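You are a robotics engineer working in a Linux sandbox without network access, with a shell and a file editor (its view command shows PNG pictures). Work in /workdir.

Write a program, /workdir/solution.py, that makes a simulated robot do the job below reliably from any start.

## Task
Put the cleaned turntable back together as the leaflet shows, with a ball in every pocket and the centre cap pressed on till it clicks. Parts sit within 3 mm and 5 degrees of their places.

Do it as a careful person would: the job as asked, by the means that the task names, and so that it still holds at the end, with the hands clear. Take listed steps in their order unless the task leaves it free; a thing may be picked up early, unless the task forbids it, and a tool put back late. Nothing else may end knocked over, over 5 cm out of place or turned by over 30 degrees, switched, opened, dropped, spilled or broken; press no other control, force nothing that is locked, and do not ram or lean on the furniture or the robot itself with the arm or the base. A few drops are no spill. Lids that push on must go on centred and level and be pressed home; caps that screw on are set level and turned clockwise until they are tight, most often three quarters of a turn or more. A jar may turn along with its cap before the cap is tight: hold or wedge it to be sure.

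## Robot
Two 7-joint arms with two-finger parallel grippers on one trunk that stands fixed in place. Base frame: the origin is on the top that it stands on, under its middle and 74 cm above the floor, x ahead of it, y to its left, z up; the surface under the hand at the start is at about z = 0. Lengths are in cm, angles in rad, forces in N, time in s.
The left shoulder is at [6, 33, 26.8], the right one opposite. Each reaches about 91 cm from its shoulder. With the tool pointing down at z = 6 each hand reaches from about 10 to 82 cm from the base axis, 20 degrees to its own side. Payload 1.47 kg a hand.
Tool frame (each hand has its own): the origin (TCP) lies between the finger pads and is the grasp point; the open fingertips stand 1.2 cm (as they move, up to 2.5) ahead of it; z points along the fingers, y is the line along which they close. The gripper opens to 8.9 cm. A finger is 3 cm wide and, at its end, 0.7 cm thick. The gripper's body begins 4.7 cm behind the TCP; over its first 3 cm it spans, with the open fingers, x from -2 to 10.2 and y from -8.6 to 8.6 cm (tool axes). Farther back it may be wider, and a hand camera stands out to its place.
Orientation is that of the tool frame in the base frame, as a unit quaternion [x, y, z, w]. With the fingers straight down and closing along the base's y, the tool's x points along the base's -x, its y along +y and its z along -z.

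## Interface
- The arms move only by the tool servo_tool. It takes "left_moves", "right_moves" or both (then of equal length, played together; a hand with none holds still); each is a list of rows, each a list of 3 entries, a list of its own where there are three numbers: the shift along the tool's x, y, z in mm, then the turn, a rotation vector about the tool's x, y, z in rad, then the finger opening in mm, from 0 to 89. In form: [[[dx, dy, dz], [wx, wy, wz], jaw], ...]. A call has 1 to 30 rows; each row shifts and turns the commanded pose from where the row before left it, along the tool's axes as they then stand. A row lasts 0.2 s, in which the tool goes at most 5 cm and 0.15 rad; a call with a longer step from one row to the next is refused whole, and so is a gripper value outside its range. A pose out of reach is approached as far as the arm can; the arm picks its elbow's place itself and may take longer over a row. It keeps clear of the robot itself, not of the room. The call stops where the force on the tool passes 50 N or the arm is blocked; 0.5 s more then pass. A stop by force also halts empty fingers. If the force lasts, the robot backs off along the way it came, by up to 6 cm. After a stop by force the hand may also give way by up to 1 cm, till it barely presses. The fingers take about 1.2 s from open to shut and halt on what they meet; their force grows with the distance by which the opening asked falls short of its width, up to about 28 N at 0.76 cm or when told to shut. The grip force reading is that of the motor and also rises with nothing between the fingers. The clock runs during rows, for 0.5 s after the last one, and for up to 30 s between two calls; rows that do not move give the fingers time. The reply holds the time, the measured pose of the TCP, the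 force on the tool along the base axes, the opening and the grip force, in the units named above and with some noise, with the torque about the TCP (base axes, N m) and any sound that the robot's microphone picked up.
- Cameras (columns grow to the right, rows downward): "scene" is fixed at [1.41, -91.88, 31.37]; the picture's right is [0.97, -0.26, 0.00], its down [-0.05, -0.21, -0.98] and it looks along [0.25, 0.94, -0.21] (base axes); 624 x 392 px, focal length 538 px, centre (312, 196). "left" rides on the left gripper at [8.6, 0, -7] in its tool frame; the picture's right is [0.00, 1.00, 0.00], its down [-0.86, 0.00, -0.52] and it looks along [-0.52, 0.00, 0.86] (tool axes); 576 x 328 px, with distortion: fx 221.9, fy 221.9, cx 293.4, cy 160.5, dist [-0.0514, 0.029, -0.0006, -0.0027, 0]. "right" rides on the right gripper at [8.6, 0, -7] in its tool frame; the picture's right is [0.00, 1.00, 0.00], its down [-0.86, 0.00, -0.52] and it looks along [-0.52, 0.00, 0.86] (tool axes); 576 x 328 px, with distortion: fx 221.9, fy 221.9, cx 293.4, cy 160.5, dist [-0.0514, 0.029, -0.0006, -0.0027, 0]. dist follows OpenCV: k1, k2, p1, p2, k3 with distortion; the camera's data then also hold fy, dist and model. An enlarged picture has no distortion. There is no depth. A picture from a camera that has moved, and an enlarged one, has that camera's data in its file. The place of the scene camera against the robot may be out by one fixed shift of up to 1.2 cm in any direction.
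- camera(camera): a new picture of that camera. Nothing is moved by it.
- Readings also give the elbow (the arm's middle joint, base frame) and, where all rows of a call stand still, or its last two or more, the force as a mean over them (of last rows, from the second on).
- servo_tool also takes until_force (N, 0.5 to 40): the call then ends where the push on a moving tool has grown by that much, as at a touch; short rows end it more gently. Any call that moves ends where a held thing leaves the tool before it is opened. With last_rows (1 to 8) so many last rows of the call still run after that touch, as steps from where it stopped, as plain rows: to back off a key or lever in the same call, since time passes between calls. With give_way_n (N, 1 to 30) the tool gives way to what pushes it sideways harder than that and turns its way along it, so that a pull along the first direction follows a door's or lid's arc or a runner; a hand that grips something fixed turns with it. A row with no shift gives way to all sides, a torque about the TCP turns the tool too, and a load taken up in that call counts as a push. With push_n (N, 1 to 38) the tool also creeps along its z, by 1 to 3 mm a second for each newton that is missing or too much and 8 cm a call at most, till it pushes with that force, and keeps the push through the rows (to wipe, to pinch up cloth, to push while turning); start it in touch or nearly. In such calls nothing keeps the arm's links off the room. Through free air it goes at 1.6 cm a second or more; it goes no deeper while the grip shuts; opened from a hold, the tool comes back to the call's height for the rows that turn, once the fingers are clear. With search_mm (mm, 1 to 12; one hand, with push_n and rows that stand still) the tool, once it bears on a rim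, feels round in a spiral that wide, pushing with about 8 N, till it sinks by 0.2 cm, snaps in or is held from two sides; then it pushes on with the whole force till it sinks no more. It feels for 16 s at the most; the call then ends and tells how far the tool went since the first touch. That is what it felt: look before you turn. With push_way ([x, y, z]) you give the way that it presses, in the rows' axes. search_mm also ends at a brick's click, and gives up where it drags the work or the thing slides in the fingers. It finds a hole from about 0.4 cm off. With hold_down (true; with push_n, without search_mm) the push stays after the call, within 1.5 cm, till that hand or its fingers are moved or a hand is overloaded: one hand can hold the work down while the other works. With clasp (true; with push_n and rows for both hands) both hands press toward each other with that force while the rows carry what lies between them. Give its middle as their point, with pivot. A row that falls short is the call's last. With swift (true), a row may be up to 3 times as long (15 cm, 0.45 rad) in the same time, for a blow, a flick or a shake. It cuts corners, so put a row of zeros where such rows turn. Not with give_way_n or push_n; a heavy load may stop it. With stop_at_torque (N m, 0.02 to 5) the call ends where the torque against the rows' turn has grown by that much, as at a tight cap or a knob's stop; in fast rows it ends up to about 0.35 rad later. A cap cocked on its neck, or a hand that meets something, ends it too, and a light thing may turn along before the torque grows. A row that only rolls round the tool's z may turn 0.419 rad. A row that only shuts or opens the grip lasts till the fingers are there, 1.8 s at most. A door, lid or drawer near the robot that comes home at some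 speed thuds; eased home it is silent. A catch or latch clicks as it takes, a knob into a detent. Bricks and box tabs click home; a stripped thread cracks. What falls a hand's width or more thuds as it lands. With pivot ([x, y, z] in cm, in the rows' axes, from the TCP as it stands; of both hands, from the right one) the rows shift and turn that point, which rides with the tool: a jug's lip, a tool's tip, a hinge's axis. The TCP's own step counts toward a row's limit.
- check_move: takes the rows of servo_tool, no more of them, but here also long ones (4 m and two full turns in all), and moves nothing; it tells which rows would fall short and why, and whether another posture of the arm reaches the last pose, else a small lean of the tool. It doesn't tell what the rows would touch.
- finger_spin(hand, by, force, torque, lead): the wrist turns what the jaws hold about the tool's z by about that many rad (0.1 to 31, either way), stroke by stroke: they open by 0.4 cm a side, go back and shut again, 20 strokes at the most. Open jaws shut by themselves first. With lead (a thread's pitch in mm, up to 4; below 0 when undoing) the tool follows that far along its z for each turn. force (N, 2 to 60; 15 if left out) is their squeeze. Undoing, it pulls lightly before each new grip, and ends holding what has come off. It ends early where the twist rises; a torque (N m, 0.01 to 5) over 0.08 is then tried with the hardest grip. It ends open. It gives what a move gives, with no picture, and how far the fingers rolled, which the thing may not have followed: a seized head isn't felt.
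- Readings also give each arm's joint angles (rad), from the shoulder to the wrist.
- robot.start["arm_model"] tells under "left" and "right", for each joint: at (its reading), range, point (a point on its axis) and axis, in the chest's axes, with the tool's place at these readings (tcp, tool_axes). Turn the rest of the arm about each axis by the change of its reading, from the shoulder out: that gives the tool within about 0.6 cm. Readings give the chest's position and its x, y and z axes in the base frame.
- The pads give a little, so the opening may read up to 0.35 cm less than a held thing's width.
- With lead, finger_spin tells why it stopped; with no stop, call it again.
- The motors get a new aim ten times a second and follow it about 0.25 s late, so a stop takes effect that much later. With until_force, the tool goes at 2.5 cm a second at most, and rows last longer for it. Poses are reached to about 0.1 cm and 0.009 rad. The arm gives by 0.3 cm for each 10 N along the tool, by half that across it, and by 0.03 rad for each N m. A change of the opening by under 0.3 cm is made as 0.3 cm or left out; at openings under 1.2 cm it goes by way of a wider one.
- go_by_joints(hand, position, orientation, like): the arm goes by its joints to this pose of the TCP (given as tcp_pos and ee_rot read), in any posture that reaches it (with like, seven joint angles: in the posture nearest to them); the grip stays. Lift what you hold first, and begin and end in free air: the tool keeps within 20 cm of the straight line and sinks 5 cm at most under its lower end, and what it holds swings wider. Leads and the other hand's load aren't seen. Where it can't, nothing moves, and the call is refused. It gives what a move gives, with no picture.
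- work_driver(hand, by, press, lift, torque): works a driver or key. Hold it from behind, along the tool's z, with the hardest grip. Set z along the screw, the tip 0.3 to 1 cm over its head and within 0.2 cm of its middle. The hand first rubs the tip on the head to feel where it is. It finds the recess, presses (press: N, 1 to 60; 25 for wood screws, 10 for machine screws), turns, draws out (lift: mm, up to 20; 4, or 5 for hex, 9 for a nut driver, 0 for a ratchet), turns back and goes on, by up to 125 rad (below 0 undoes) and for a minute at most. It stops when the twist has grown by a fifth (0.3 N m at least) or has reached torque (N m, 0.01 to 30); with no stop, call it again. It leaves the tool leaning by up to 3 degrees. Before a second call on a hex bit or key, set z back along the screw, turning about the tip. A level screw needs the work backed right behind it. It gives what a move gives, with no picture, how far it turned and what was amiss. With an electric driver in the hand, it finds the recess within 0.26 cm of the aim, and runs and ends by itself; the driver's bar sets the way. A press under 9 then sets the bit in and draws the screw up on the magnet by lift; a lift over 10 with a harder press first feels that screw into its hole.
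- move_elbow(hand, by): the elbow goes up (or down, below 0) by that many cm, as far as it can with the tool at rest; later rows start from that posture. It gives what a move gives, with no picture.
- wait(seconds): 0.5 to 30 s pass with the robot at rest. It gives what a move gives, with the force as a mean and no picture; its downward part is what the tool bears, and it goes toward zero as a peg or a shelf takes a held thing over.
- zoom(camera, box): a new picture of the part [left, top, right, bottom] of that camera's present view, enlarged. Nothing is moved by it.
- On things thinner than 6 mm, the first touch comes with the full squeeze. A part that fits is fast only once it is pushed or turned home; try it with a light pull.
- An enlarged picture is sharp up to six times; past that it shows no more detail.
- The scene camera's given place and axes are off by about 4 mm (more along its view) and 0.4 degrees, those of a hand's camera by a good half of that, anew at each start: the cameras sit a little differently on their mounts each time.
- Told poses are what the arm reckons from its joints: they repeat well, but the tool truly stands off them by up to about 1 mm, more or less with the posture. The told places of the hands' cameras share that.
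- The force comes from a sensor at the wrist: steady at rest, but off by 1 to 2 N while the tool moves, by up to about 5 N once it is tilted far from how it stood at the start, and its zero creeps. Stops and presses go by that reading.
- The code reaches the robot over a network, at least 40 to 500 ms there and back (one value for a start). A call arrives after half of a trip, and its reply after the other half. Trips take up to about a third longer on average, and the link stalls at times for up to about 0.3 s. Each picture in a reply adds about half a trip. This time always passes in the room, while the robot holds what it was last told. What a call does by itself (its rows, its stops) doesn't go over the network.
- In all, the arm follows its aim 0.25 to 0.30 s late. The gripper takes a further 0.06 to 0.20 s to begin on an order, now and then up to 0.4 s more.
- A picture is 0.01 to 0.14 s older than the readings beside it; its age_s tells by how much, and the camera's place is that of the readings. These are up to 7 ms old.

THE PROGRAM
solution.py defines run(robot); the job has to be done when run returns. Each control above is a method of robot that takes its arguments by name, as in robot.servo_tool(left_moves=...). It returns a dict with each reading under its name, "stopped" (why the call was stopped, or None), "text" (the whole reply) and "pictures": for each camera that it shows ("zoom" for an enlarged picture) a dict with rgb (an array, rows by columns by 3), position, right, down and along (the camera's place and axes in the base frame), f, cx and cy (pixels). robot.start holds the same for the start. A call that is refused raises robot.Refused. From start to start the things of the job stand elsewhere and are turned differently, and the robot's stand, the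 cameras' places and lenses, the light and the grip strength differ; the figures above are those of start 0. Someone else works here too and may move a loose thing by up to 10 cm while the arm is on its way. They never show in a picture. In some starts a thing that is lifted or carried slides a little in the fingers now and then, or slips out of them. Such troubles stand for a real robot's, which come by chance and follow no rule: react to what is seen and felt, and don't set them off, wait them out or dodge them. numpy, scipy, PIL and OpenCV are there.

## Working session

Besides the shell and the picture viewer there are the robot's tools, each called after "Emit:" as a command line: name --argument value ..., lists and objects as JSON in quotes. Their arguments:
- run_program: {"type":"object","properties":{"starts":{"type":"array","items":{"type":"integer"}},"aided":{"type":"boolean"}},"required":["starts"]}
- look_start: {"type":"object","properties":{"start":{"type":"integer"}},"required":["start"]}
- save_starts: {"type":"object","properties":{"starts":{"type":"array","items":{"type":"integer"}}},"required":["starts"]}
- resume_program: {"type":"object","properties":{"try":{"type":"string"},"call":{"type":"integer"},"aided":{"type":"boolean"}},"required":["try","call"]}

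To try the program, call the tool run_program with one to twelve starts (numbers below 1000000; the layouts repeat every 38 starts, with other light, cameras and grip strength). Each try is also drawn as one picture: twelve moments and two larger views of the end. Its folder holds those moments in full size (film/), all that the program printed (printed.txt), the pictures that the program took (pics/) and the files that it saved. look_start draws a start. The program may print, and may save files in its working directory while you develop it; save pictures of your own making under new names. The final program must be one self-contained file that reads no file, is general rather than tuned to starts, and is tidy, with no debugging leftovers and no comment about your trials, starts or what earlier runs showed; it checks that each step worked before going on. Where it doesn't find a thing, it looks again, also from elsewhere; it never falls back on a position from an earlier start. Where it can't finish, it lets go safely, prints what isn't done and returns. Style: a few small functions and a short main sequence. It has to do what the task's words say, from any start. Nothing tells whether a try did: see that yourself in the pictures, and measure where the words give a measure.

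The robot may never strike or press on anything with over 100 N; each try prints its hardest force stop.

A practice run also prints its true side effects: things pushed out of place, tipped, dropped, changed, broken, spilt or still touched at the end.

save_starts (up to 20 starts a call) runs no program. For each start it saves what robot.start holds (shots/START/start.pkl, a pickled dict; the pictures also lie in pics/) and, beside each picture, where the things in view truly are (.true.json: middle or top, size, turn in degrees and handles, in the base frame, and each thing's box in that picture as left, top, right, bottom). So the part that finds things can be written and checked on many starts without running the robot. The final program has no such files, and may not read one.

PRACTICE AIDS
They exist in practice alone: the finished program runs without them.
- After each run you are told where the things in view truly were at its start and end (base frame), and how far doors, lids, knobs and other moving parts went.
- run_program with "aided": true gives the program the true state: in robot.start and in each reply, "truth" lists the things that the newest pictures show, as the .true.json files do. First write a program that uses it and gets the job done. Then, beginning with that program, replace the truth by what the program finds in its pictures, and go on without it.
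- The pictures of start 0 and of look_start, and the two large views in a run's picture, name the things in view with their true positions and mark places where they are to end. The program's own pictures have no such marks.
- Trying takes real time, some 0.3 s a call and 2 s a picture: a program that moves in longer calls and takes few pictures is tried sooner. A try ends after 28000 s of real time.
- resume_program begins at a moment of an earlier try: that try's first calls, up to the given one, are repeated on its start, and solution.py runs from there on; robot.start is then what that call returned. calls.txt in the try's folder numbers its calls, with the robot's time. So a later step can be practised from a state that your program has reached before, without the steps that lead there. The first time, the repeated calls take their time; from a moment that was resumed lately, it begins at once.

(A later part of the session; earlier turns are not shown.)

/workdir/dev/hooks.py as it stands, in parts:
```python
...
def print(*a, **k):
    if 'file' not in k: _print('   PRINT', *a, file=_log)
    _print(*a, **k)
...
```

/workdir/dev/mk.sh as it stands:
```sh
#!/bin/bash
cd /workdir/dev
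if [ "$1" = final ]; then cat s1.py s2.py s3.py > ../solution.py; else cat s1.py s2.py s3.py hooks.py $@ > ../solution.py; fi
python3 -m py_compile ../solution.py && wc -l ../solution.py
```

```bash
cd /workdir; cat dev/s1.py; cat dev/hooks.py; cat dev/drop.py dev/drop2.py
```

```text
"""Puts the turntable together: bush, cage, balls, top race, platter and centre cap.

Lengths are in cm in the base frame. Every part is round, so the hand cameras find it by its
rims; a spot is the middle of a part's underside.
"""
import contextlib
import itertools
import warnings
from collections import namedtuple

import cv2
import numpy as np
from scipy import ndimage
from scipy.optimize import least_squares
from scipy.spatial.transform import Rotation

UP = np.array([0.0, 0.0, 1.0])
FLIP = np.diag([1.0, -1.0, -1.0])
TWISTS = np.linspace(-2.6, 2.6, 21)  # the turns of the wrist that are tried
HEADINGS = np.arange(36) * np.pi / 36  # the ways in which a fallen bush may point

# Colours, as weights on the logarithms of red, green and blue.
LIGHT = np.float32([1, 1, 1]) / 3
RED = np.float32([1, -1, 0])
YELLOW = np.float32([0.5, 0.5, -1])

# A rim has more of its colour inside than outside. Its outline lies at the height `far` on the
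# side away from the camera and at the height `near` on the side toward it.
Rim = namedtuple("Rim", "radius far near colour")


class Part:
    """rims: what it is known by; grip and tip: the opening and the fingertips' height that it is taken with;
    face: the height of its broad upper face; seat: where it stands when mounted."""

    def __init__(self, name, radius, height, rims, grip=0.0, tip=0.0, face=0.0, seat=0.0):
        self.name, self.radius, self.height, self.rims = name, radius, height, rims
        self.grip, self.tip, self.face, self.seat = grip, tip, face, seat


FOOT = Part("foot", 7.5, 6.0, [Rim(5.6, 6.0, 6.0, RED + LIGHT / 2)], face=6.0)
BUSH = Part("bush", 0.95, 3.8, [Rim(0.63, 3.68, 3.68, -LIGHT), Rim(0.93, 3.76, 3.76, LIGHT + YELLOW)],
            grip=1.9, tip=2.0, seat=6.0)
FALLEN = Part("fallen bush", 2.1, 1.9, [Rim(0.95, 0.95, 0.95, YELLOW)], grip=1.9, tip=0.3)
CAGE = Part("cage", 5.65, 1.5, [Rim(5.62, 0.35, 0.35, LIGHT), Rim(5.65, 0.35, 0.0, YELLOW)],
            grip=2.8, tip=0.6, face=0.4, seat=6.0)
BALL = Part("ball", 0.8, 1.6, [Rim(0.68, 1.05, 1.05, LIGHT)], grip=1.6, tip=0.3, seat=6.0)
RACE = Part("top race", 5.4, 1.8, [Rim(5.4, 0.3, 0.3, LIGHT), Rim(0.97, 1.72, 1.72, -LIGHT)],
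            grip=2.8, tip=0.55, face=0.3, seat=7.6)
PLATTER = Part("platter", 10.0, 3.0, [Rim(10.0, 2.95, 2.95, LIGHT), Rim(1.45, 2.92, 2.92, -LIGHT)],
               grip=1.0, face=3.0, seat=7.9)
CAP = Part("centre cap", 1.4, 1.1, [Rim(1.4, 1.0, 0.0, RED)], grip=2.8, tip=0.5, face=1.1, seat=9.8)
SPINDLE = Part("spindle", 0.6, 10.6, [Rim(0.6, 10.45, 10.45, -YELLOW)])
ORDER = BUSH, CAGE, BALL, RACE, PLATTER, CAP
POCKETS, POCKET_CIRCLE = 8, 4.2
LEAFLET_SIZE, LEAFLET_SLOPE = (19.3, 42.0, 26.5), 1.75
# Heights of a part's underside: where it is surely on its guide, and how far it is led.
WAY_DOWN = {BUSH: (6.3, 6.0), CAGE: (9.68, 6.0), RACE: (9.68, 7.6), PLATTER: (9.1, 7.9), CAP: (10.7, 10.55)}


class Trouble(Exception):
    """A step that could not be done."""


# ---------------------------------------------------------------------------------- geometry

def turned(rotvec):
    return cv2.Rodrigues(np.asarray(rotvec, float))[0]


def turn_of(matrix):
    return Rotation.from_matrix(matrix).as_rotvec()


def spokes(count, phase=0.0):
    """Level unit vectors, evenly spread."""
    angle = phase + np.arange(count) * 2 * np.pi / count
    return np.column_stack([np.cos(angle), np.sin(angle), 0 * angle])


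def apart(a, b):
    """Level distance between points."""
    return np.linalg.norm((np.asarray(a) - b)[..., :2], axis=-1)


def mesh(low, high, step):
    """A level grid of points; x grows with the row and y with the column."""
    x, y = np.meshgrid(*[np.arange(a, b, step) for a, b in zip(low[:2], high[:2])], indexing="ij")
    return np.dstack([x, y, 0 * x])


def facing(yaw, tilt=0.0, roll=0.0):
    """Fingers down with the camera toward yaw; tilt leans the wrist that way, roll to its side."""
    return Rotation.from_euler("ZYX", [yaw, tilt, roll]).as_matrix() @ FLIP


def tip_reach(width):
    """How far the fingertips stand ahead of the TCP at this opening."""
    return np.sqrt(30.25 - (width / 2 - 0.9) ** 2) - 3


def filled(box, step):
    """Points that fill a box, given as its three ranges."""
    return np.array(list(itertools.product(*[np.linspace(a, b, int(abs(b - a) / step) + 2) for a, b in box])))


def finger_boxes(width):
    """Boxes round the fingers and their links, in the tool frame."""
    half, tip = width / 2, tip_reach(width)
    return [((-1.5, 1.5), (side * half, side * (half + out)), (tip - back, tip - front))
            for side in (-1, 1) for out, front, back in ((0.7, 0, 1), (1.3, 1, 4), (3, 4, 6), (5.4, 6, 9))]


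def hand_points(width):
    """Points that fill the fingers, the gripper's body, the camera and the wrist, in the tool frame."""
    solid = [((-2.5, 2.5), (-5.5, 5.5), (-8, -4.7)), ((0, 10.2), (-2, 2), (-10, -6.3)),
             ((-5.5, 5.5), (-5.5, 5.5), (-32, -8))]
    return np.vstack([filled(box, 1.2) for box in finger_boxes(width)] + [filled(box, 2.5) for box in solid])


def part_points(part):
    """Points that outline a part, from its spot."""
    return np.vstack([spokes(24) * part.radius * share + UP * height
                      for share in (0.3, 0.65, 1) for height in (0, part.height)])


# ---------------------------------------------------------------------------------- pictures

class View:
    """One picture of a hand camera; fix is the camera's shift and turn on its mount."""

    def __init__(self, picture, fix):
        self.told = picture["position"], np.column_stack([picture["right"], picture["down"], picture["along"]])
        self.focal, self.middle = picture["f"], [picture["cx"], picture["cy"]]
        self.lens = picture.get("dist", np.zeros(5))
        self.image = np.log(picture["rgb"].astype(np.float32) + 8)
        self.correct(fix)

    def correct(self, fix):
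        origin, axes = self.told
        self.origin, self.axes = origin + axes @ fix[:3], axes @ turned(fix[3:])

    def blank(self, points):
        """Leaves out what a body with these corners covers."""
        outline = cv2.convexHull(self.pixels(points).astype(np.int32))
        cv2.fillConvexPoly(self.image, outline, (np.nan,) * 3)

    def pixels(self, points):
        local = (points - self.origin) @ self.axes
        flat = np.clip(local[..., :2] / np.maximum(local[..., 2:], 0.01), -3, 3)
        square = (flat ** 2).sum(-1, keepdims=True)
        k1, k2, p1, p2 = self.lens[:4]
        skew = np.array([p2, p1])
        flat = flat * (1 + k1 * square + k2 * square ** 2 + 2 * (flat @ skew)[..., None]) + square * skew
        return flat * self.focal + self.middle

    def sample(self, image, points, blur=0.0):
        """Values of an image of this view at a 2-d array of points, blurred by so many cm."""
        if blur:
            distance = np.linalg.norm(points.mean((0, 1)) - self.origin)
            image = cv2.GaussianBlur(image, (0, 0), blur * self.focal / distance)
        where = (self.pixels(points) - 0.5).astype(np.float32)
        return cv2.remap(image, where, None, cv2.INTER_LINEAR, borderValue=(np.nan,) * 4)


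def plan_of(view, grid, rim):
    """The rim's colour as seen from straight above, at the rim's height."""
    step = grid[1, 0, 0] - grid[0, 0, 0]
    return view.sample(view.image @ rim.colour, grid + UP * (rim.far + rim.near) / 2, step / 3)


def edge_votes(plan, outlines):
    """For each outline and each point of the plan, how well edges run round it, and how much of that is seen.

    An outline is a square array that tells how many grid steps each of its cells lies outside it.
    """
    slope = np.array(np.gradient(plan))
    slope /= np.hypot(*slope) + 0.06

    def total(values, kernel):
        return cv2.filter2D(np.nan_to_num(values), -1, kernel, borderType=cv2.BORDER_CONSTANT)

    for outside in outlines:
        band = np.maximum(0, 1 - abs(outside))
        band /= band.sum()
        inward = -sum(total(part, band * way) for part, way in zip(slope, np.gradient(outside)))
        yield inward, total(np.isfinite(slope[0]).astype(np.float32), band)


def oblongs(length, width, headings):
    """Outlines of an oblong at these headings; its sides are given in grid steps."""
    size = int(np.hypot(length, width) / 2) + 2
    x, y = np.mgrid[-size:size + 1, -size:size + 1]
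    cells = [(x + 1j * y) * np.exp(-1j * heading) for heading in headings]
    return [np.maximum(abs(cell.real) - length / 2, abs(cell.imag) - width / 2) for cell in cells]


def rim_votes(view, grid, rim):
    """Edge votes for a circle."""
    radius = rim.radius / (grid[1, 0, 0] - grid[0, 0, 0])
    size = int(radius) + 2
    return next(edge_votes(plan_of(view, grid, rim), [np.hypot(*np.mgrid[-size:size + 1, -size:size + 1]) - radius]))


def bar_votes(view, grid, rim, headings=HEADINGS[::3]):
    """Edge votes for a bar twice as long as it is wide, at the best of these headings."""
    width = 2 * rim.radius / (grid[1, 0, 0] - grid[0, 0, 0])
    return np.max(list(edge_votes(plan_of(view, grid, rim), oblongs(2 * width, width, headings))), axis=0)


def glint_votes(view, grid, rim):
    """For each grid point, how far it outshines all that lies round it, and whether that is seen."""
    step = grid[1, 0, 0] - grid[0, 0, 0]
    plan = view.sample(view.image @ rim.colour, grid + UP * rim.far, 0.25)
    size = int(1.8 / step)
    length = np.hypot(*np.mgrid[-size:size + 1, -size:size + 1]) * step
    seen = ndimage.minimum_filter(np.isfinite(plan), 2 * size + 1)
    plan = np.nan_to_num(plan)
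    lead = plan - cv2.dilate(plan, np.uint8((length > 1.2) & (length < 1.8)))
    return ndimage.maximum_filter(np.clip(2 * lead, 0, 1), 3) * seen, seen


def likeness(views, rims, grid, vote=rim_votes):
    """For each grid point, how much the views agree that these rims stand there (up to 1)."""
    rays = [view.origin - grid for view in views]
    weights = [(ray[..., 2] / np.linalg.norm(ray, axis=-1)) ** 4 for ray in rays]
    scores = []
    for rim in rims:
        votes, seen = sum(w * np.array(vote(view, grid, rim)) for view, w in zip(views, weights))
        scores.append(votes / (seen + 0.1))
    return np.min(scores, axis=0)


def trace(view, rim, spot, reach):
    """Points of the sharpest edge within reach of where the rim is expected."""
    way = spokes(120)
    height = np.where(way @ (view.origin - spot) > 0, rim.near, rim.far)
    ring = spot + way * rim.radius + height[:, None] * UP
    across = np.linspace(-reach, reach, 41)
    profile = view.sample(view.image @ rim.colour, ring[:, None] + way[:, None] * across[:, None], reach / 16)
    seen = np.isfinite(profile).all(1)
    fall = np.maximum(-np.gradient(profile[seen], axis=1), 1e-6)
    weight = fall ** 2 * (abs(across - across[fall.argmax(1), None]) < reach / 4)
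    shift = weight @ across / weight.sum(1)
    return ring[seen] + way[seen] * shift[:, None], way[seen], shift


def fit_rim(view, rim, spot):
    """Returns the spot that fits the rim best, the rim's seeming radius and the share that fits."""
    for reach in np.array([4, 2, 1.2]) * (0.06 + rim.radius / 80):
        _, way, shift = trace(view, rim, spot, reach)
        if len(shift) < 25:
            return spot, rim.radius, 0.0
        terms = np.column_stack([way[:, :2], np.ones(len(way))])
        fit = least_squares(lambda x: terms @ x - shift, np.zeros(3), loss="cauchy", f_scale=reach / 8)
        spot, rim = spot + [*fit.x[:2], 0], rim._replace(radius=rim.radius + fit.x[2])
    return spot, rim.radius, np.mean(abs(fit.fun) < reach / 3)


def recognise(view, rims, guess, slack):
    """The spot of these rims within slack of the guess and at its height, or None if there is none."""
    rim = rims[0]
    span = rim.radius + slack + 0.8
    grid = mesh(guess - span, guess + span, min(0.25, rim.radius / 5)) + UP * guess[2]
    score = likeness([view], rims, grid) * (apart(grid, guess) <= slack)
    spot, radius, share = fit_rim(view, rim, grid[np.unravel_index(score.argmax(), score.shape)])
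    right_size = abs(radius - rim.radius) < 0.12 + rim.radius / 20
    return spot if score.max() > 0.25 and share > 0.2 + rim.radius / 25 and right_size else None


def fallen_lie(view, guess):
    """The spot and heading of the fallen bush near the guess, or None if it is not there."""
    grid = mesh(guess - 5, guess + 5, 0.2) + UP * guess[2]
    scores = np.array([bar_votes(view, grid, FALLEN.rims[0], [heading])[0] for heading in HEADINGS])
    turn, row, column = np.unravel_index(scores.argmax(), scores.shape)
    return (grid[row, column], HEADINGS[turn]) if scores.max() > 0.3 else None


def has_ball(view, pocket):
    """A ball mirrors the room, while the floor of an empty pocket is plain."""
    points = pocket + UP * 0.2 + spokes(40) * np.linspace(0.1, 0.5, 6)[:, None, None]
    return np.std(view.sample(view.image, points, 0.03) - view.sample(view.image, points, 0.06)) > 0.0225


def mount_error(views, spots):
    """The shift and turn of a camera on its mount that make its views of the foot agree."""
    rim = FOOT.rims[0]
    rays = [(trace(view, rim, spot, 0.15)[0] - view.origin) @ view.axes for view, spot in zip(views, spots)]

    def misfit(x):
        errors = [x[:3] / 0.3, x[3:6] / 0.005]
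        for view, local in zip(views, rays):
            origin, ray = view.origin + view.axes @ x[:3], local @ (view.axes @ turned(x[3:6])).T
            hits = origin + ray * (rim.far - origin[2]) / ray[:, 2:]
            errors.append((apart(hits, [*x[6:], 0]) - rim.radius) / 0.1)
        return np.concatenate(errors)

    return least_squares(misfit, [0] * 6 + list(spots[0][:2]), loss="soft_l1", f_scale=0.5).x[:6]


def wall_line(views, grid):
    """How far ahead the wall stands: there the table ends in a long, straight edge."""
    steps = [np.diff(view.sample(view.image @ LIGHT, grid, 0.3), axis=0) for view in views]
    return grid[np.nanargmax(abs(np.nanmedian(np.hstack(steps), axis=1))), 0, 0]


def bulk(views, grid):
    """How high things may stand on each grid point, as the table is not seen past them."""
    middle = grid[30:110, 40:-40]
    hidden, heights = np.ones(grid.shape[:2], bool), np.zeros(grid.shape[:2])
    tables = []
    for view in views:
        tone = cv2.blur(view.image, (3, 3)) - np.nanmedian(view.sample(view.image, middle), axis=(0, 1))
        light = tone @ LIGHT
        table = (light < 0.45) & (abs(tone - light[..., None]).max(2) < 0.16)
        patches, _ = ndimage.label(ndimage.binary_opening(table, np.ones((5, 5))))
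        wide = np.bincount(patches.ravel()) > patches.size / 25
        tables.append(np.float32(wide[patches] & (patches > 0)))
    for level in np.arange(0.5, 27, 1.5):
        for view, table in zip(views, tables):
            hidden &= ~(view.sample(table, grid + UP * level) > 0.9)
        heights[hidden] = level + 1.5
    return heights


def as_blocks(heights):
    """Levels each sizeable patch of a height map to a block, and leaves out the rest."""
    patches, count = ndimage.label(ndimage.binary_opening(heights > 0, np.ones((7, 7))))
    return np.array([0] + [np.median(heights[patches == number + 1]) for number in range(count)])[patches]


def leaflet_heights(views, grid, near):
    """A height map of the leaflet, which leans back over a light base, and of what it hides; zero if none is near."""
    step, headings = grid[1, 0, 0] - grid[0, 0, 0], np.radians(np.arange(-20, 21))
    depth, width, height = LEAFLET_SIZE
    darkest = np.nanmin([view.sample(view.image @ LIGHT, grid + UP * 0.2, 0.2) for view in views], axis=0)
    scores = np.array([votes * near for votes, _ in edge_votes(darkest, oblongs(depth / step, width / step, headings))])
    turn, row, column = np.unravel_index(scores.argmax(), scores.shape)
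    back, aside, _ = np.moveaxis((grid - grid[row, column]) @ turned(UP * headings[turn]), -1, 0)
    covered = (back > -depth / 2 - 0.5) & (abs(aside) < width / 2 + 1) & (scores.max() > 0.45)
    return covered * np.minimum(1.5 + (back + depth / 2) * LEAFLET_SLOPE, height + 0.5)


# ======================= development hooks (not part of the final program) =======================
import pickle, sys, traceback, time as _time
np.set_printoptions(precision=2, suppress=True, linewidth=200)
_log = open("log.txt", "w", buffering=1)
_NAME = {FALLEN:'brass bush',FOOT:'turntable foot',BUSH:'brass bush',CAGE:'ball cage',BALL:'steel ball',RACE:'top race',PLATTER:'turntable platter',CAP:'centre cap'}
_S = dict(n=0, truth=None, pic=0, last=None, t=0, all={})
_KNOWN = {'stopped','text','time_s','pictures','truth','chest position','chest axes'}
def L(*a): print(*a, file=_log)
def _who():
    f = sys._getframe(2); out = []
    while f and f.f_code.co_name not in ('run', '_run'):
        out.append(f.f_code.co_name); f = f.f_back
    return '<'.join(n for n in out if n not in ('servo', 'call', '<lambda>', 'persist', 'locate', 'look', 'follow'))[:60]
class _Proxy:
    def __init__(s, r): s._r = r; s.start = r.start; s.Refused = r.Refused
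    def __getattr__(s, name):
        def call(**k):
            _S['n'] += 1
            try: r = getattr(s._r, name)(**k)
            except s.Refused as e: L(_S['n'], name, 'REFUSED', e, _who()); raise
            if r.get('truth'): _S['truth'] = r['truth']
            for t in r.get('truth') or []:
                if t['name'] in ('leaflet', 'ball holder', 'decoration block', 'chocolate brownie'):
                    now = np.array([*t['centre'], t['yaw']]); was = _S.setdefault('seen', {}).setdefault(t['name'], now)
                    if 0.25 < abs(now - was).max() and abs(now - was)[:2].max() < 40: L('   MOVED', t['name'], was, now)
                    _S['seen'][t['name']] = now
            if name == 'camera':
                if _S['n'] - _S.get('lastcam', 0) > 8: _S['all'] = {}
                _S['lastcam'] = _S['n']
                for t in r.get('truth') or []:
                    _S.setdefault('full', {})[t['name'] + (str(t['centre']) if 'ball' in t['name'][-4:] else '')] = t
                    if t['name'] in _NAME.values(): _S['all'][t['name'].split()[-1] + str(tuple(t['centre']))] = t['tilt']
            if name in ('camera', 'zoom'):
                _S['pic'] += 1; p = list(r['pictures'].values())[0]; _S['last'] = (p, k['camera'])
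                L(_S['n'], name, k['camera'], 'pic', _S['pic'], _who())
                for a in _S.get('arms', []):
                    if a.part and r.get('truth'):
                        T = [t for t in r['truth'] if t['name'] == _NAME[a.part]]
                        if T:
                            c = a.load_spot() + UP * a.part.height / 2; t = min(T, key=lambda t: np.linalg.norm(t['centre'] - c))
                            L('   HELD', a.part.name, 'true-est in tool axes', (t['centre'] - c) @ a.axes, 'tilt', t['tilt'], 'lean', round(a.axes[2, 0], 2))
            elif name == 'check_move':
                if 'short' in r['text']: L(_S['n'], 'check', r['text'][0], r['text'][r['text'].find('(row'):][:60])
            else:
                h = k.get('hand') or ('left' if 'left_moves' in k else 'right'); _S['t'] = r['time_s']; _S['state'] = {a: b for a, b in r.items() if a not in ('pictures', 'truth')}
                extra = {a: b for a, b in r.items() if a not in _KNOWN and not a.startswith(('left', 'right', 'stop'))}
                L(_S['n'], f"t={r['time_s']}", h[0], r[h+'_tcp_pos'], 'F', r[h+'_wrist_force'], 'w', r[h+'_width'], 'g', r[h+'_grip_force'], _who(),
                  *(['M', r[h+'_moment'], 'q', r[h+'_joint angles']] if '_platter' in _who() else []), (r['stopped'] or '').replace('the force on the tool changed by as much as was asked','TOUCH').split('; the commanded')[0], extra or '')
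            return r
        return call
def _true(part, spot):
    T = [t for t in (_S['truth'] or []) if t['name'] == _NAME.get(part, 'turntable foot')]
    if not T: return ''
    t = min(T, key=lambda t: apart(np.array(t['centre']), spot))
    return f"TRUE d={(np.array(t['centre']) - spot)[:2]} z={t['foot_top_z'][0]} tilt={t['tilt']}"
def _keep(view, tag, **more):
    p, h = _S['last']; name = f"v{_S['pic']:03d}_{tag}"
    pickle.dump(dict({a: b for a, b in p.items() if a != 'rgb'}, jpg=cv2.imencode('.png', p['rgb'])[1], origin=view.origin, axes=view.axes, blank=np.packbits(np.isnan(view.image[..., 0])), truth=_S['truth'], state=_S.get('state'), hand=h, **more), open(name + '.pkl', 'wb'))
    return name
_recognise, _fit_rim = recognise, fit_rim
def fit_rim(view, rim, spot):
    _S['fit'] = _fit_rim(view, rim, spot); return _S['fit']
_likeness = likeness
def likeness(views, part, grid, *a):
    _S['score'] = _likeness(views, part, grid, *a); return _S['score']
def recognise(view, rims, guess, slack):
    out = _recognise(view, rims, guess, slack); spot, radius, share = _S['fit']
    part = next(p for p in (FOOT, BUSH, CAGE, BALL, RACE, PLATTER, CAP, SPINDLE) if any(rims[0] is r for r in p.rims))
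    name = _keep(view, part.name.split()[-1], guess=guess, slack=slack, part=part.name)
    L('   SEE' if out is not None else '   MISS', part.name, spot, 'off', (spot - guess)[:2], f"dr={radius - rims[0].radius:.3f} q={share:.2f} s={_S['score'].max():.2f}", _true(part, spot), 'z0', round(guess[2], 2))
    im = _S['last'][0]['rgb'][..., ::-1].copy(); im[np.isnan(view.image[..., 0])] //= 2
    for u in view.pixels(spot + spokes(40) * radius + UP * rims[0].far): cv2.circle(im, tuple(int(v) for v in u), 1, (0, 255, 0) if out is not None else (0, 0, 255), -1)
    cv2.imwrite(name + '.jpg', im)
    return out
_fallen_lie = fallen_lie
def fallen_lie(view, guess):
    out = _fallen_lie(view, guess); name = _keep(view, 'fallen', guess=guess); cv2.imwrite(name + '.jpg', _S['last'][0]['rgb'][..., ::-1])
    L('   LIE', out and (out[0], np.degrees(out[1])), _true(BUSH, out[0] if out else guess), [t['yaw'] for t in _S['truth'] or [] if t['name'] == 'brass bush'])
    return out
_has_ball = has_ball
def has_ball(view, spot):
    if _S.get('kept') != _S['pic']:
        _S['kept'] = _S['pic']; _S['spots'] = []; cv2.imwrite(f"v{_S['pic']:03d}_pockets.jpg", _S['last'][0]['rgb'][..., ::-1])
    out = _has_ball(view, spot); _S['spots'].append((spot, out))
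    if len(_S['spots']) == 8: _keep(view, 'pockets', spots=_S['spots']); L('   POCKETS', ''.join('o' if b else '.' for _, b in _S['spots']))
    return out
_note = Bench.note
def _note2(s):
    _S['arms'] = s.arms; _note(s); pickle.dump([dict(told=v.told, origin=v.origin, axes=v.axes, focal=v.focal, middle=v.middle, lens=v.lens, png=cv2.imencode('.png', np.nan_to_num(np.exp(v.image) - 7.5).astype(np.uint8))[1], blank=np.packbits(np.isnan(v.image[..., 0]))) for _, v in s.views], open(f'survey{s.surveys}.pkl', 'wb')); L('   SURVEY', s.axis, [(p.name.split()[-1], tuple(map(float, v[:2]))) for p, v in s.loose])
    if s.surveys > 1: L('   TRUTH', sorted(_S['all'].items()))
    cv2.imwrite(f"map{s.surveys}.jpg", cv2.applyColorMap((np.maximum(s.heights(), -2) * 8 + 16).astype(np.uint8), cv2.COLORMAP_JET)[::-1, ::-1])
Bench.note = _note2
_leaflet_heights = leaflet_heights
def leaflet_heights(views, grid, near):
    h = _leaflet_heights(views, grid, near); L('   LEAFLET', grid[h > 0].mean(0)[:2] if h.any() else 'NOT FOUND'); return h
_mount_error = mount_error
def mount_error(*a):
    x = _mount_error(*a); L('   FIX', x[:3], np.degrees(x[3:])); return x
_approach = approach
def approach(bench, ways, **k):
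    ways = list(ways); arm, poses = _approach(bench, ways, **k)
    L('   WAY', arm.side, 'cost', round(next(c for c, _, p in ways if p is poses), 1), 'best', round(min(w[0] for w in ways), 1), 'polar', arm.polar(*poses[-1])[3:], sys._getframe(1).f_code.co_name)
    return arm, poses
_print = print
def print(*a, **k):
    if 'file' not in k: _print('   PRINT', *a, file=_log)
    _print(*a, **k)
_run = run
def run(robot):
    try: _run(_Proxy(robot))
    except BaseException: L(traceback.format_exc()); print(traceback.format_exc()[-200:])
    L('END', _S['t'], 'calls', _S['n'], 'pics', _S['pic'])

_slide_on, _dropped = slide_on, set()
def slide_on(bench, arm):
    part = arm.part
    if part in (BUSH, CAGE, RACE) and part not in _dropped:
        _dropped.add(part); rng = np.random.default_rng(int(abs(arm.tcp[0]) * 1e4) % 100000)
        off = spokes(1, rng.uniform(0, 6.28))[0] * rng.uniform(1.5, 9)
        arm.follow([arm.carrying_to(bench.axis + off + UP * 12.8, arm.rot)], step=2)
        L('   FORCED DROP', part.name, off)
        arm.set_jaw(part.grip + 0.6); arm.set_jaw(0); check_hold(arm)
    return _slide_on(bench, arm)
_persist = persist
def persist(bench, step, part):
    if part is PLATTER: raise Trouble('the test ends here')
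    return _persist(bench, step, part)

_slide_on, _dropped = slide_on, set()
def slide_on(bench, arm):
    part = arm.part
    if part in (BUSH,) and part not in _dropped:
        _dropped.add(part); rng = np.random.default_rng(int(abs(arm.tcp[0]) * 1e4) % 100000)
        off = spokes(1, rng.uniform(0, 6.28))[0] * rng.uniform(1.5, 9 if bench.axis[1] > 5 else 5)
        arm.follow([arm.carrying_to(bench.axis + off + UP * 12.8, arm.rot)], step=2)
        L('   FORCED DROP', part.name, off)
        arm.set_jaw(part.grip + 0.6); arm.set_jaw(0); check_hold(arm)
    return _slide_on(bench, arm)
_persist = persist
def persist(bench, step, part):
    if part is CAGE: raise Trouble('the test ends here')
    return _persist(bench, step, part)
```

```bash
cd /workdir/dev && ./mk.sh && cat sumlog.py | head -40
```

```text
1337 ../solution.py
import sys,glob,re,numpy as np
for d in sorted(sum((glob.glob(f'/workdir/runs/{a}*/log.txt') for a in sys.argv[1:]),[]), key=lambda d:(d.split('/')[3][:3],int(d.split('start')[1].split('/')[0]))):
    Ls=open(d).read().split('\n'); out=[]; press={}
    for i,l in enumerate(Ls):
        m=re.match(r'\s+HELD (.*) true-est in tool axes \[(.*)\] tilt (\d+)',l)
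        if m:
            v=np.array(m[2].split(),float)
            if abs(v).max()>0.35 and m[1]!='platter' or (m[1]!='ball' and int(m[3])>2): out.append(f'SLID {m[1]} {v} t{m[3]}')
            if m[1]=='platter': out.append(f'pl{v.round(1)}')
        if 'leant' in l: out.append(f"{l.split()[0]}:"+re.search(r"'(the [^']*leant[^']*)'",l)[1])
        if 'left the tool' in l or 'passed its limit' in l or 'blocked' in l or 'thud' in l: out.append(l.split()[0]+':'+l[l.index('stopped') if 'stopped' in l else -30:][:70])
        if 'PRINT Once' in l or 'PRINT Stopped' in l or 'Error' in l: out.append(f"L{i+1}:"+l.strip()[19:60])
        m=re.match(r'\s+WAY (\w+) cost (\S+) best (\S+) polar (.*) (\w+)$',l)
        if m and (float(m[2])-float(m[3])>3.5 or float(m[2])>9 and m[5]!='put_ball'): out.append(f'L{i+1}:{m[5][:8]} {m[2]}/{m[3]}')
        if re.search('MOVED (leaf|ball|deco|choc)',l) or 'NOT FOUND' in l: out.append(f'L{i+1}:'+re.sub(' +',' ',l.strip()))
        if 'MISS' in l: out.append(f'L{i+1}:MISS '+l.split()[1])
        if 'push<slide_on' in l: out.append('search@'+re.search(r'\[.*?, .*?, (.*?)\]',l)[1]+('' if 'sank' in l else '!'))
        m=re.search(r'F \[.*?, .*?, (.*?)\].*push<press_home',l)
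        if m:
            if 'push<' not in Ls[i-1]: k=len(press); press[k]=[]
            press[k].append(float(m[1]))
    n=sum(' check ' in l for l in Ls)
    print(d.split('/')[3], Ls[-2][:24], f'chk{n}', 'press',[(len(p),round(max(p))) for p in press.values()], '|', '; '.join(out))
```

Emit:
run_program --starts '[185,203,102,155]' --aided true

```text
start 185: the program ran to its end; ended at 1050 s after 454 calls; force stops 0; side effects: none; picture: runs/048_start185/film.png
truly, at the start (base frame, cm): brass bush middle [33.7, 1.0, 1.9], turned 119.0 degrees; ball cage middle [20.9, -8.2, 0.7], turned 137.0 degrees; steel ball middle [53.0, -5.9, 0.8], turned -111.0 degrees; steel ball middle [61.1, -5.1, 0.8], turned 132.0 degrees; steel ball middle [28.5, 2.7, 0.8], turned 89.0 degrees; steel ball middle [43.6, 7.0, 0.8], turned 73.0 degrees; steel ball middle [48.9, 6.6, 0.8], turned -28.0 degrees; steel ball middle [44.2, 1.7, 0.8], turned -145.0 degrees; steel ball middle [44.1, 12.5, 0.8], turned 10.0 degrees; steel ball middle [38.5, -25.4, 0.8], turned -68.0 degrees; top race middle [35.6, 32.1, 0.9], turned -84.0 degrees; turntable platter middle [34.7, 58.8, 1.5], turned 19.0 degrees; centre cap middle [14.7, 22.2, 0.6], turned -31.0 degrees; turntable foot middle [33.6, 17.0, 5.3], turned -90.0 degrees; ball holder middle [41.6, -10.8, 0.7], turned -91.0 degrees; leaflet middle [62.8, 20.7, 13.3], turned -89.0 degrees
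truly, at the end (base frame, cm): brass bush middle [33.6, 17.1, 7.9], turned 135.0 degrees; top race middle [33.6, 17.0, 8.5], turned -112.0 degrees; turntable platter middle [33.6, 17.0, 9.4], turned -66.0 degrees; centre cap middle [33.6, 17.0, 10.4], turned 28.0 degrees; sugar rose middle [26.4, 83.3, 2.7], turned -90.0 degrees; cake candle middle [31.6, 83.3, 5.0], turned -90.0 degrees; sugar rose middle [26.4, 88.5, 2.7], turned -90.0 degrees; cake candle middle [31.6, 88.5, 5.0], turned -90.0 degrees; heart topper middle [36.8, 83.3, 5.4], turned -90.0 degrees; decoration block middle [31.6, 88.5, 1.5], turned -90.0 degrees; cake candle middle [36.8, 88.5, 5.0], turned -90.0 degrees; chocolate brownie middle [30.6, -60.0, 1.1], turned -96.0 degrees; cake candle middle [36.8, 93.7, 5.0], turned -90.0 degrees
Once more, as the cap has to be laid where a level hand can take it first.
The turntable is together, and its cap has clicked.

start 203: the program ran to its end; ended at 1427 s after 647 calls; force stops 0; side effects: none; picture: runs/048_start203/film.png
truly, at the start (base frame, cm): brass bush middle [24.4, 1.1, 1.9], turned -51.0 degrees; ball cage middle [11.2, -10.9, 0.7], turned -10.0 degrees; steel ball middle [21.6, -4.7, 0.8], turned -150.0 degrees; steel ball middle [17.5, 1.6, 0.8], turned 13.0 degrees; steel ball middle [49.1, 18.6, 0.8], turned 25.0 degrees; steel ball middle [54.2, -16.4, 0.8], turned 104.0 degrees; steel ball middle [40.0, 24.0, 0.8], turned 59.0 degrees; steel ball middle [48.6, -5.4, 0.8], turned 2.0 degrees; steel ball middle [33.1, -23.5, 0.8], turned -59.0 degrees; steel ball middle [28.2, -5.1, 0.8], turned -96.0 degrees; top race middle [38.6, 33.1, 0.9], turned 173.0 degrees; turntable platter middle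 [36.7, 53.3, 1.5], turned -180.0 degrees; centre cap middle [20.6, 20.3, 0.6], turned -70.0 degrees; leaflet middle [63.5, 12.0, 13.3], turned -90.0 degrees; ball holder middle [42.1, -13.5, 0.7], turned -90.0 degrees; turntable foot middle [33.6, 12.0, 5.3], turned -90.0 degrees
truly, at the end (base frame, cm): brass bush middle [33.6, 12.0, 7.9], turned -30.0 degrees; top race middle [33.7, 12.1, 8.5], turned 122.0 degrees; turntable platter middle [33.6, 12.0, 9.4], turned 115.0 degrees; centre cap middle [33.6, 12.0, 10.4], turned -61.0 degrees; sugar rose middle [26.4, 78.3, 2.7], turned -90.0 degrees; sugar rose middle [26.4, 83.5, 2.7], turned -90.0 degrees; cake candle middle [31.6, 78.3, 5.0], turned -90.0 degrees; cake candle middle [31.6, 83.5, 5.0], turned -90.0 degrees; heart topper middle [36.8, 78.3, 5.4], turned -90.0 degrees; sugar rose middle [31.6, 88.7, 2.7], turned -90.0 degrees; decoration block middle [31.6, 83.5, 1.5], turned -90.0 degrees; chocolate brownie middle [30.6, -65.0, 1.1], turned -96.0 degrees; cake candle middle [36.8, 83.5, 5.0], turned -90.0 degrees; cake candle middle [36.8, 88.7, 5.0], turned -90.0 degrees
Once more, as the fingers did not close on the cage.
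Once more, as the fingers do not get down round the ball.
Once more, as the fingers do not get down round the centre cap.
Once more, as the cap has to be laid where a level hand can take it first.
Once more, as the cap did not click.
The turntable is together, and its cap has clicked.

start 102: the program ran to its end; ended at 1619 s after 715 calls; force stops 0; side effects: none; picture: runs/048_start102/film.png
truly, at the start (base frame, cm): brass bush middle [18.2, -1.8, 1.9], turned -174.0 degrees; ball cage middle [28.6, -2.9, 0.7], turned -81.0 degrees; steel ball middle [45.3, 12.5, 0.8], turned -145.0 degrees; steel ball middle [54.3, -12.9, 0.8], turned 134.0 degrees; steel ball middle [39.3, 5.1, 0.8], turned -107.0 degrees; steel ball middle [50.6, 7.5, 0.8], turned -150.0 degrees; steel ball middle [26.6, 6.7, 0.8], turned 47.0 degrees; steel ball middle [45.8, 6.1, 0.8], turned -124.0 degrees; steel ball middle [60.5, -17.0, 0.8], turned 172.0 degrees; steel ball middle [64.9, -12.0, 0.8], turned -128.0 degrees; top race middle [33.9, 34.1, 0.9], turned -179.0 degrees; turntable platter middle [22.8, 54.8, 1.5], turned -22.0 degrees; centre cap middle [19.1, 29.4, 0.6], turned 66.0 degrees; ball holder middle [42.1, -8.5, 0.7], turned -90.0 degrees; leaflet middle [63.5, 17.0, 13.3], turned -90.0 degrees; turntable foot middle [33.6, 17.0, 5.3], turned -90.0 degrees
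truly, at the end (base frame, cm): brass bush middle [33.6, 17.0, 7.9], turned -134.0 degrees; ball cage middle [33.6, 17.0, 6.7], turned -54.0 degrees; top race middle [33.6, 16.9, 8.5], turned 151.0 degrees; turntable platter middle [33.6, 16.9, 9.4], turned -109.0 degrees; centre cap middle [30.0, 43.0, 0.6], turned 149.0 degrees; sugar rose middle [26.4, 83.3, 2.7], turned -90.0 degrees; cake candle middle [31.6, 83.3, 5.0], turned -90.0 degrees; sugar rose middle [26.4, 88.5, 2.7], turned -90.0 degrees; heart topper middle [36.8, 83.3, 5.4], turned -90.0 degrees; chocolate brownie middle [30.6, -60.0, 1.1], turned -96.0 degrees; decoration block middle [31.6, 88.5, 1.5], turned -90.0 degrees; cake candle middle [36.8, 88.5, 5.0], turned -90.0 degrees
Once more, as the cap has to be laid where a level hand can take it first.
Once more, as the cap did not click.
Once more, as the centre cap is not seen on the spindle.
Once more, as the cap did not click.
Once more, as the cap did not click.
Once more, as the centre cap is not seen on the spindle.
Once more, as the cap did not click.
Stopped, as the cap did not click. Not mounted: centre cap

start 155: the program ran to its end; ended at 1534 s after 713 calls; force stops 0; side effects: none; picture: runs/048_start155/film.png
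truly, at the start (base frame, cm): brass bush middle [50.5, -8.5, 1.9], turned 34.0 degrees; ball cage middle [22.5, -16.2, 0.7], turned 80.0 degrees; steel ball middle [35.2, -22.9, 0.8], turned -96.0 degrees; steel ball middle [32.4, -7.0, 0.8], turned 55.0 degrees; steel ball middle [33.4, 0.8, 0.8], turned -59.0 degrees; steel ball middle [43.4, 5.2, 0.8], turned 64.0 degrees; steel ball middle [49.7, 20.5, 0.8], turned -153.0 degrees; steel ball middle [41.7, -24.7, 0.8], turned -68.0 degrees; steel ball middle [57.1, -14.6, 0.8], turned 115.0 degrees; top race middle [45.2, 33.5, 0.9], turned -80.0 degrees; turntable platter middle [24.6, 44.7, 1.5], turned -180.0 degrees; centre cap middle [16.8, 21.4, 0.6], turned 78.0 degrees; ball holder middle [42.1, -8.5, 0.7], turned -90.0 degrees; turntable foot middle [33.6, 17.0, 5.3], turned -90.0 degrees; leaflet middle [63.5, 17.0, 13.3], turned -90.0 degrees
truly, at the end (base frame, cm): brass bush middle [33.6, 17.0, 7.9], turned 62.0 degrees; ball cage middle [33.7, 17.0, 6.8], turned 122.0 degrees; top race middle [33.6, 16.9, 8.5], turned -120.0 degrees; turntable platter middle [33.6, 16.8, 9.4], turned 173.0 degrees; centre cap middle [22.0, -5.1, 0.6], turned 28.0 degrees; sugar rose middle [26.4, 83.3, 2.7], turned -90.0 degrees; cake candle middle [31.6, 83.3, 5.0], turned -90.0 degrees; sugar rose middle [26.4, 88.5, 2.7], turned -90.0 degrees; cake candle middle [31.6, 88.5, 5.0], turned -90.0 degrees; heart topper middle [36.8, 83.3, 5.4], turned -90.0 degrees; decoration block middle [31.6, 88.5, 1.5], turned -90.0 degrees; cake candle middle [36.8, 88.5, 5.0], turned -90.0 degrees; chocolate brownie middle [30.6, -60.0, 1.1], turned -96.0 degrees
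Once more, as no more pockets are filled than before.
Once more, as the cap has to be laid where a level hand can take it first.
Once more, as the centre cap is not seen on the spindle.
Once more, as the cap did not click.
Once more, as the cap did not click.
Once more, as the centre cap is not seen on the spindle.
Once more, as the centre cap is not seen on the spindle.
Once more, as the centre cap is not felt at its seat.
Stopped, as the centre cap is not felt at its seat. Not mounted: centre cap
```

```bash
cd /workdir; python3 dev/sumlog.py 048; ls runs/048_start102 | head -20; grep -n "centre cap\|PRINT\|SURVEY" runs/048_start102/log.txt | cut -c1-220 | tail -50
```

```text
048_start102 END 1618.8 calls 715 pic chk0 press [(5, 27), (1, 8), (1, 8), (15, 38), (15, 38), (15, 40), (15, 39), (15, 39)] | pl[-0.  -0.2  0.5]; L372: the cap has to be laid where a level han; L428: the cap did not click.; L458:MISS centre; L459: the centre cap is not seen on the spindl; L511: the cap did not click.; L562: the cap did not click.; L591:MISS centre; L592: the centre cap is not seen on the spindl; L645: the cap did not click.; L697:he cap did not click. Not mounted: centre
048_start155 END 1534.4 calls 713 pic chk0 press [(8, 34), (1, 7), (1, 8), (15, 39), (15, 39), (4, 20), (5, 26)] | search@10.35; L157: no more pockets are filled than before.; pl[-0.  -0.3  1.4]; L412: the cap has to be laid where a level han; L446:MISS centre; L447: the centre cap is not seen on the spindl; L500: the cap did not click.; L551: the cap did not click.; L580:MISS centre; L581: the centre cap is not seen on the spindl; L610:MISS centre; L611: the centre cap is not seen on the spindl; L653: the centre cap is not felt at its seat.; L694:he centre cap is not felt at its seat. No
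048_start185 END 1049.4 calls 454 pic chk2 press [(4, 19), (1, 7), (1, 8), (5, 26)] | search@10.46!; pl[ 0.1 -0.2  0.8]; L371: the cap has to be laid where a level han
048_start203 END 1427.0 calls 647 pic chk11 press [(7, 14), (1, 8), (1, 8), (15, 39), (4, 21)] | search@10.35; L102: the fingers did not close on the cage.; L292: the fingers do not get down round the ba; pl[-0.4 -0.2  0.5]; L464: the fingers do not get down round the ce; L504: the cap has to be laid where a level han; L560: the cap did not click.
calls.txt
film
film.png
log.txt
map1.jpg
map2.jpg
map3.jpg
map4.jpg
map5.jpg
map6.jpg
map7.jpg
map8.jpg
pics
printed.txt
solution.py
survey1.pkl
survey2.pkl
survey3.pkl
survey4.pkl
survey5.pkl
28:   SURVEY [33.5 17.   0. ] [('cage', (28.5, -3.0)), ('platter', (22.75, 54.75)), ('race', (34.0, 34.0)), ('cap', (19.25, 29.25)), ('bush', (18.0, -1.75)), ('ball', (39.0, 5.5)), ('ball', (45.25, 6.25)), ('ball', (45.0
66:   SURVEY [33.5 17.   0. ] [('cage', (28.5, -3.0)), ('platter', (22.75, 54.75)), ('race', (33.75, 34.0)), ('cap', (19.25, 29.25)), ('bush', (18.0, -1.75)), ('ball', (38.75, 5.5)), ('ball', (45.5, 6.25)), ('ball', (44.
367:   SEE centre cap [19.03 29.34  0.  ] off [-0.22  0.09] dr=0.026 q=0.85 s=0.81 TRUE d=[0.07 0.06] z=0.0 tilt=0 z0 0.0
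372:   PRINT Once more, as the cap has to be laid where a level hand can take it first.
400:   SURVEY [33.53 17.02  0.  ] []
405:   SEE centre cap [33.38 16.78  9.8 ] off [-0.15 -0.24] dr=-0.161 q=0.55 s=0.26 TRUE d=[-3.38 26.22] z=0.0 tilt=0 z0 9.8
428:   PRINT Once more, as the cap did not click.
453:   SURVEY [33.53 17.02  0.  ] []
458:   MISS centre cap [33.4 16.7  9.8] off [-0.13 -0.32] dr=-0.156 q=0.53 s=0.24 TRUE d=[-3.4 26.3] z=0.0 tilt=0 z0 9.8
459:   PRINT Once more, as the centre cap is not seen on the spindle.
483:   SURVEY [33.53 17.02  0.  ] []
488:   SEE centre cap [33.38 16.74  9.8 ] off [-0.15 -0.28] dr=-0.154 q=0.53 s=0.27 TRUE d=[-3.38 26.26] z=0.0 tilt=0 z0 9.8
511:   PRINT Once more, as the cap did not click.
534:   SURVEY [33.53 17.02  0.  ] []
539:   SEE centre cap [33.33 16.77  9.8 ] off [-0.2  -0.25] dr=-0.181 q=0.49 s=0.28 TRUE d=[-3.33 26.23] z=0.0 tilt=0 z0 9.8
562:   PRINT Once more, as the cap did not click.
586:   SURVEY [33.53 17.02  0.  ] []
591:   MISS centre cap [33.39 16.68  9.8 ] off [-0.14 -0.34] dr=-0.179 q=0.58 s=0.25 TRUE d=[-3.39 26.32] z=0.0 tilt=0 z0 9.8
592:   PRINT Once more, as the centre cap is not seen on the spindle.
617:   SURVEY [33.53 17.02  0.  ] []
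622:   SEE centre cap [33.41 16.72  9.8 ] off [-0.12 -0.3 ] dr=-0.159 q=0.53 s=0.26 TRUE d=[-3.41 26.28] z=0.0 tilt=0 z0 9.8
645:   PRINT Once more, as the cap did not click.
669:   SURVEY [33.53 17.02  0.  ] []
674:   SEE centre cap [33.38 16.81  9.8 ] off [-0.15 -0.21] dr=-0.148 q=0.53 s=0.29 TRUE d=[-3.38 26.19] z=0.0 tilt=0 z0 9.8
697:   PRINT Stopped, as the cap did not click. Not mounted: centre cap
```

```bash
cd /workdir; grep -n "centre cap\|PRINT\|SURVEY" runs/048_start155/log.txt | cut -c1-220 | tail -50
```

```text
28:   SURVEY [33.5  17.25  0.  ] [('cage', (22.5, -16.0)), ('platter', (24.25, 44.75)), ('race', (45.0, 33.5)), ('cap', (16.5, 21.5)), ('bush', (50.25, -8.5)), ('ball', (32.5, -7.25)), ('ball', (43.25, 5.25)), ('ball', (
66:   SURVEY [33.5  17.25  0.  ] [('cage', (22.25, -16.25)), ('platter', (24.5, 44.75)), ('race', (45.0, 33.75)), ('cap', (16.75, 21.5)), ('bush', (50.25, -8.25)), ('ball', (32.5, -7.0)), ('ball', (42.75, 5.25)), ('ball'
157:   PRINT Once more, as no more pockets are filled than before.
181:   SURVEY [33.5  17.25  0.  ] [('platter', (24.5, 44.75)), ('race', (45.0, 33.75)), ('cap', (16.75, 21.5)), ('ball', (35.25, -23.0)), ('ball', (41.5, -24.75)), ('ball', (49.0, 21.0)), ('ball', (33.25, 1.0)), ('ball',
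407:   SEE centre cap [16.67 21.57  0.  ] off [-0.08  0.07] dr=0.038 q=0.92 s=0.79 TRUE d=[ 0.13 -0.17] z=0.0 tilt=0 z0 0.0
412:   PRINT Once more, as the cap has to be laid where a level hand can take it first.
441:   SURVEY [33.51 17.06  0.  ] []
446:   MISS centre cap [33.38 16.7   9.8 ] off [-0.13 -0.37] dr=-0.141 q=0.62 s=0.22 TRUE d=[-11.38 -21.8 ] z=0.0 tilt=0 z0 9.8
447:   PRINT Once more, as the centre cap is not seen on the spindle.
472:   SURVEY [33.51 17.06  0.  ] []
477:   SEE centre cap [33.36 16.73  9.8 ] off [-0.15 -0.34] dr=-0.139 q=0.56 s=0.25 TRUE d=[-11.36 -21.83] z=0.0 tilt=0 z0 9.8
500:   PRINT Once more, as the cap did not click.
523:   SURVEY [33.51 17.06  0.  ] []
528:   SEE centre cap [33.32 16.78  9.8 ] off [-0.19 -0.28] dr=-0.164 q=0.57 s=0.27 TRUE d=[-11.32 -21.88] z=0.0 tilt=0 z0 9.8
551:   PRINT Once more, as the cap did not click.
575:   SURVEY [33.51 17.06  0.  ] []
580:   MISS centre cap [33.35 16.7   9.8 ] off [-0.16 -0.36] dr=-0.154 q=0.54 s=0.23 TRUE d=[-11.35 -21.8 ] z=0.0 tilt=0 z0 9.8
581:   PRINT Once more, as the centre cap is not seen on the spindle.
605:   SURVEY [33.51 17.06  0.  ] []
610:   MISS centre cap [33.38 16.7   9.8 ] off [-0.13 -0.37] dr=-0.139 q=0.57 s=0.24 TRUE d=[-11.38 -21.8 ] z=0.0 tilt=0 z0 9.8
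611:   PRINT Once more, as the centre cap is not seen on the spindle.
636:   SURVEY [33.51 17.06  0.  ] []
641:   SEE centre cap [33.31 16.72  9.8 ] off [-0.2  -0.34] dr=-0.165 q=0.46 s=0.26 TRUE d=[-11.31 -21.82] z=0.0 tilt=0 z0 9.8
653:   PRINT Once more, as the centre cap is not felt at its seat.
676:   SURVEY [33.51 17.06  0.  ] []
681:   SEE centre cap [33.37 16.81  9.8 ] off [-0.14 -0.25] dr=-0.164 q=0.46 s=0.28 TRUE d=[-11.37 -21.91] z=0.0 tilt=0 z0 9.8
694:   PRINT Stopped, as the centre cap is not felt at its seat. Not mounted: centre cap
```

```bash
cd /workdir; grep -h "centre cap.*z0 9.8" runs/04[0-8]*/log.txt | python3 -c "
import sys,re,numpy as np
R=[]
for l in sys.stdin:
    m=re.search(r'dr=(\S+) q=(\S+) s=(\S+)(.*)',l); t=re.search(r'z=(\S+) tilt',m[4])
    R.append((float(m[1]),float(m[2]),float(m[3]), float(t[1]) if t else -1))
R=np.array(R)
for n,k in (('on',R[:,3]>5),('off',(R[:,3]<5)&(R[:,3]>=0)),('unk',R[:,3]<0)):
    if k.any(): print(n,k.sum(),R[k].min(0),np.median(R[k],0),R[k].max(0))
"
grep -h "SEE.*z0" runs/04[0-8]*/log.txt | python3 -c "
import sys,re,numpy as np,collections
D=collections.defaultdict(list)
for l in sys.stdin:
    m=re.search(r'SEE (.*?) \[.*dr=(\S+) q=(\S+) s=(\S+).*z0 (\S+)',l)
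    D[m[1],round(float(m[5]))].append([float(x) for x in m.groups()[1:4]])
np.set_printoptions(precision=2,suppress=True)
for k,v in sorted(D.items()):
    v=np.array(v); print(k,len(v),'min',v.min(0),'p2',np.percentile(v,2,axis=0),'max',v.max(0))
"; cat dev/ld.py | head -30; cat dev/ed.py
```

```text
on 38 [-0.209  0.46   0.29   9.7  ] [ 0.0375  0.62    0.71   10.    ] [ 0.068  0.72   0.76  10.9  ]
off 15 [-0.181  0.46   0.22   0.   ] [-0.156  0.53   0.26   0.   ] [-0.072  0.62   0.29   0.   ]
('ball', 0) 358 min [-0.04  0.28  0.38] p2 [-0.03  0.35  0.43] max [0.08 0.96 0.74]
('bush', 0) 67 min [-0.    0.73  0.64] p2 [-0.    0.73  0.67] max [0.02 0.92 0.8 ]
('bush', 6) 1 min [0.01 0.9  0.56] p2 [0.01 0.9  0.56] max [0.01 0.9  0.56]
('cage', 0) 59 min [-0.03  0.48  0.26] p2 [0.   0.54 0.29] max [0.39 1.   0.71]
('cage', 6) 464 min [-0.02  0.6   0.3 ] p2 [0.   0.88 0.5 ] max [0.12 1.   0.74]
('centre cap', 0) 55 min [-0.02  0.82  0.47] p2 [-0.02  0.84  0.54] max [0.04 1.   0.81]
('centre cap', 10) 47 min [-0.18  0.46  0.25] p2 [-0.17  0.46  0.26] max [0.07 0.72 0.76]
('foot', 0) 663 min [-0.15  0.68  0.43] p2 [-0.1   0.96  0.56] max [0.21 1.   0.78]
('platter', 0) 43 min [-0.06  0.88  0.72] p2 [-0.05  0.92  0.75] max [0.   1.   0.79]
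('platter', 8) 39 min [-0.12  0.78  0.41] p2 [-0.11  0.81  0.42] max [0.01 1.   0.77]
('platter', 12) 30 min [-0.24  0.79  0.42] p2 [-0.22  0.81  0.45] max [-0.06  0.95  0.63]
('platter', 13) 13 min [-0.19  0.8   0.49] p2 [-0.19  0.81  0.5 ] max [-0.09  0.96  0.6 ]
('spindle', 0) 95 min [-0.01  0.42  0.61] p2 [-0.01  0.64  0.65] max [0.1  0.96 0.78]
('top race', 0) 49 min [-0.02  0.8   0.55] p2 [-0.02  0.86  0.6 ] max [0.14 1.   0.73]
import pickle, glob, sys, warnings
warnings.simplefilter('ignore')
exec(open('/workdir/dev/s1.py').read())
np.set_printoptions(precision=2, suppress=True, linewidth=200)
def loadv(f):
    p = pickle.load(open(f, 'rb')); p['rgb'] = cv2.imdecode(p['jpg'], 1)
    v = View(p, np.zeros(6)); v.origin, v.axes = p['origin'], p['axes']
    m = np.unpackbits(p['blank'])[:v.image[..., 0].size].reshape(v.image.shape[:2]) > 0
    v.image[m] = np.nan
    return v, p
def sub(path, old, new, count=1):
    s = open(path).read()
    assert old in s, (path, old[:60])
    open(path, 'w').write(s.replace(old, new, count))
def between(path, start, end, new):
    s = open(path).read(); a = s.index(start); b = s.index(end, a)
    open(path, 'w').write(s[:a] + new + s[b:])
```

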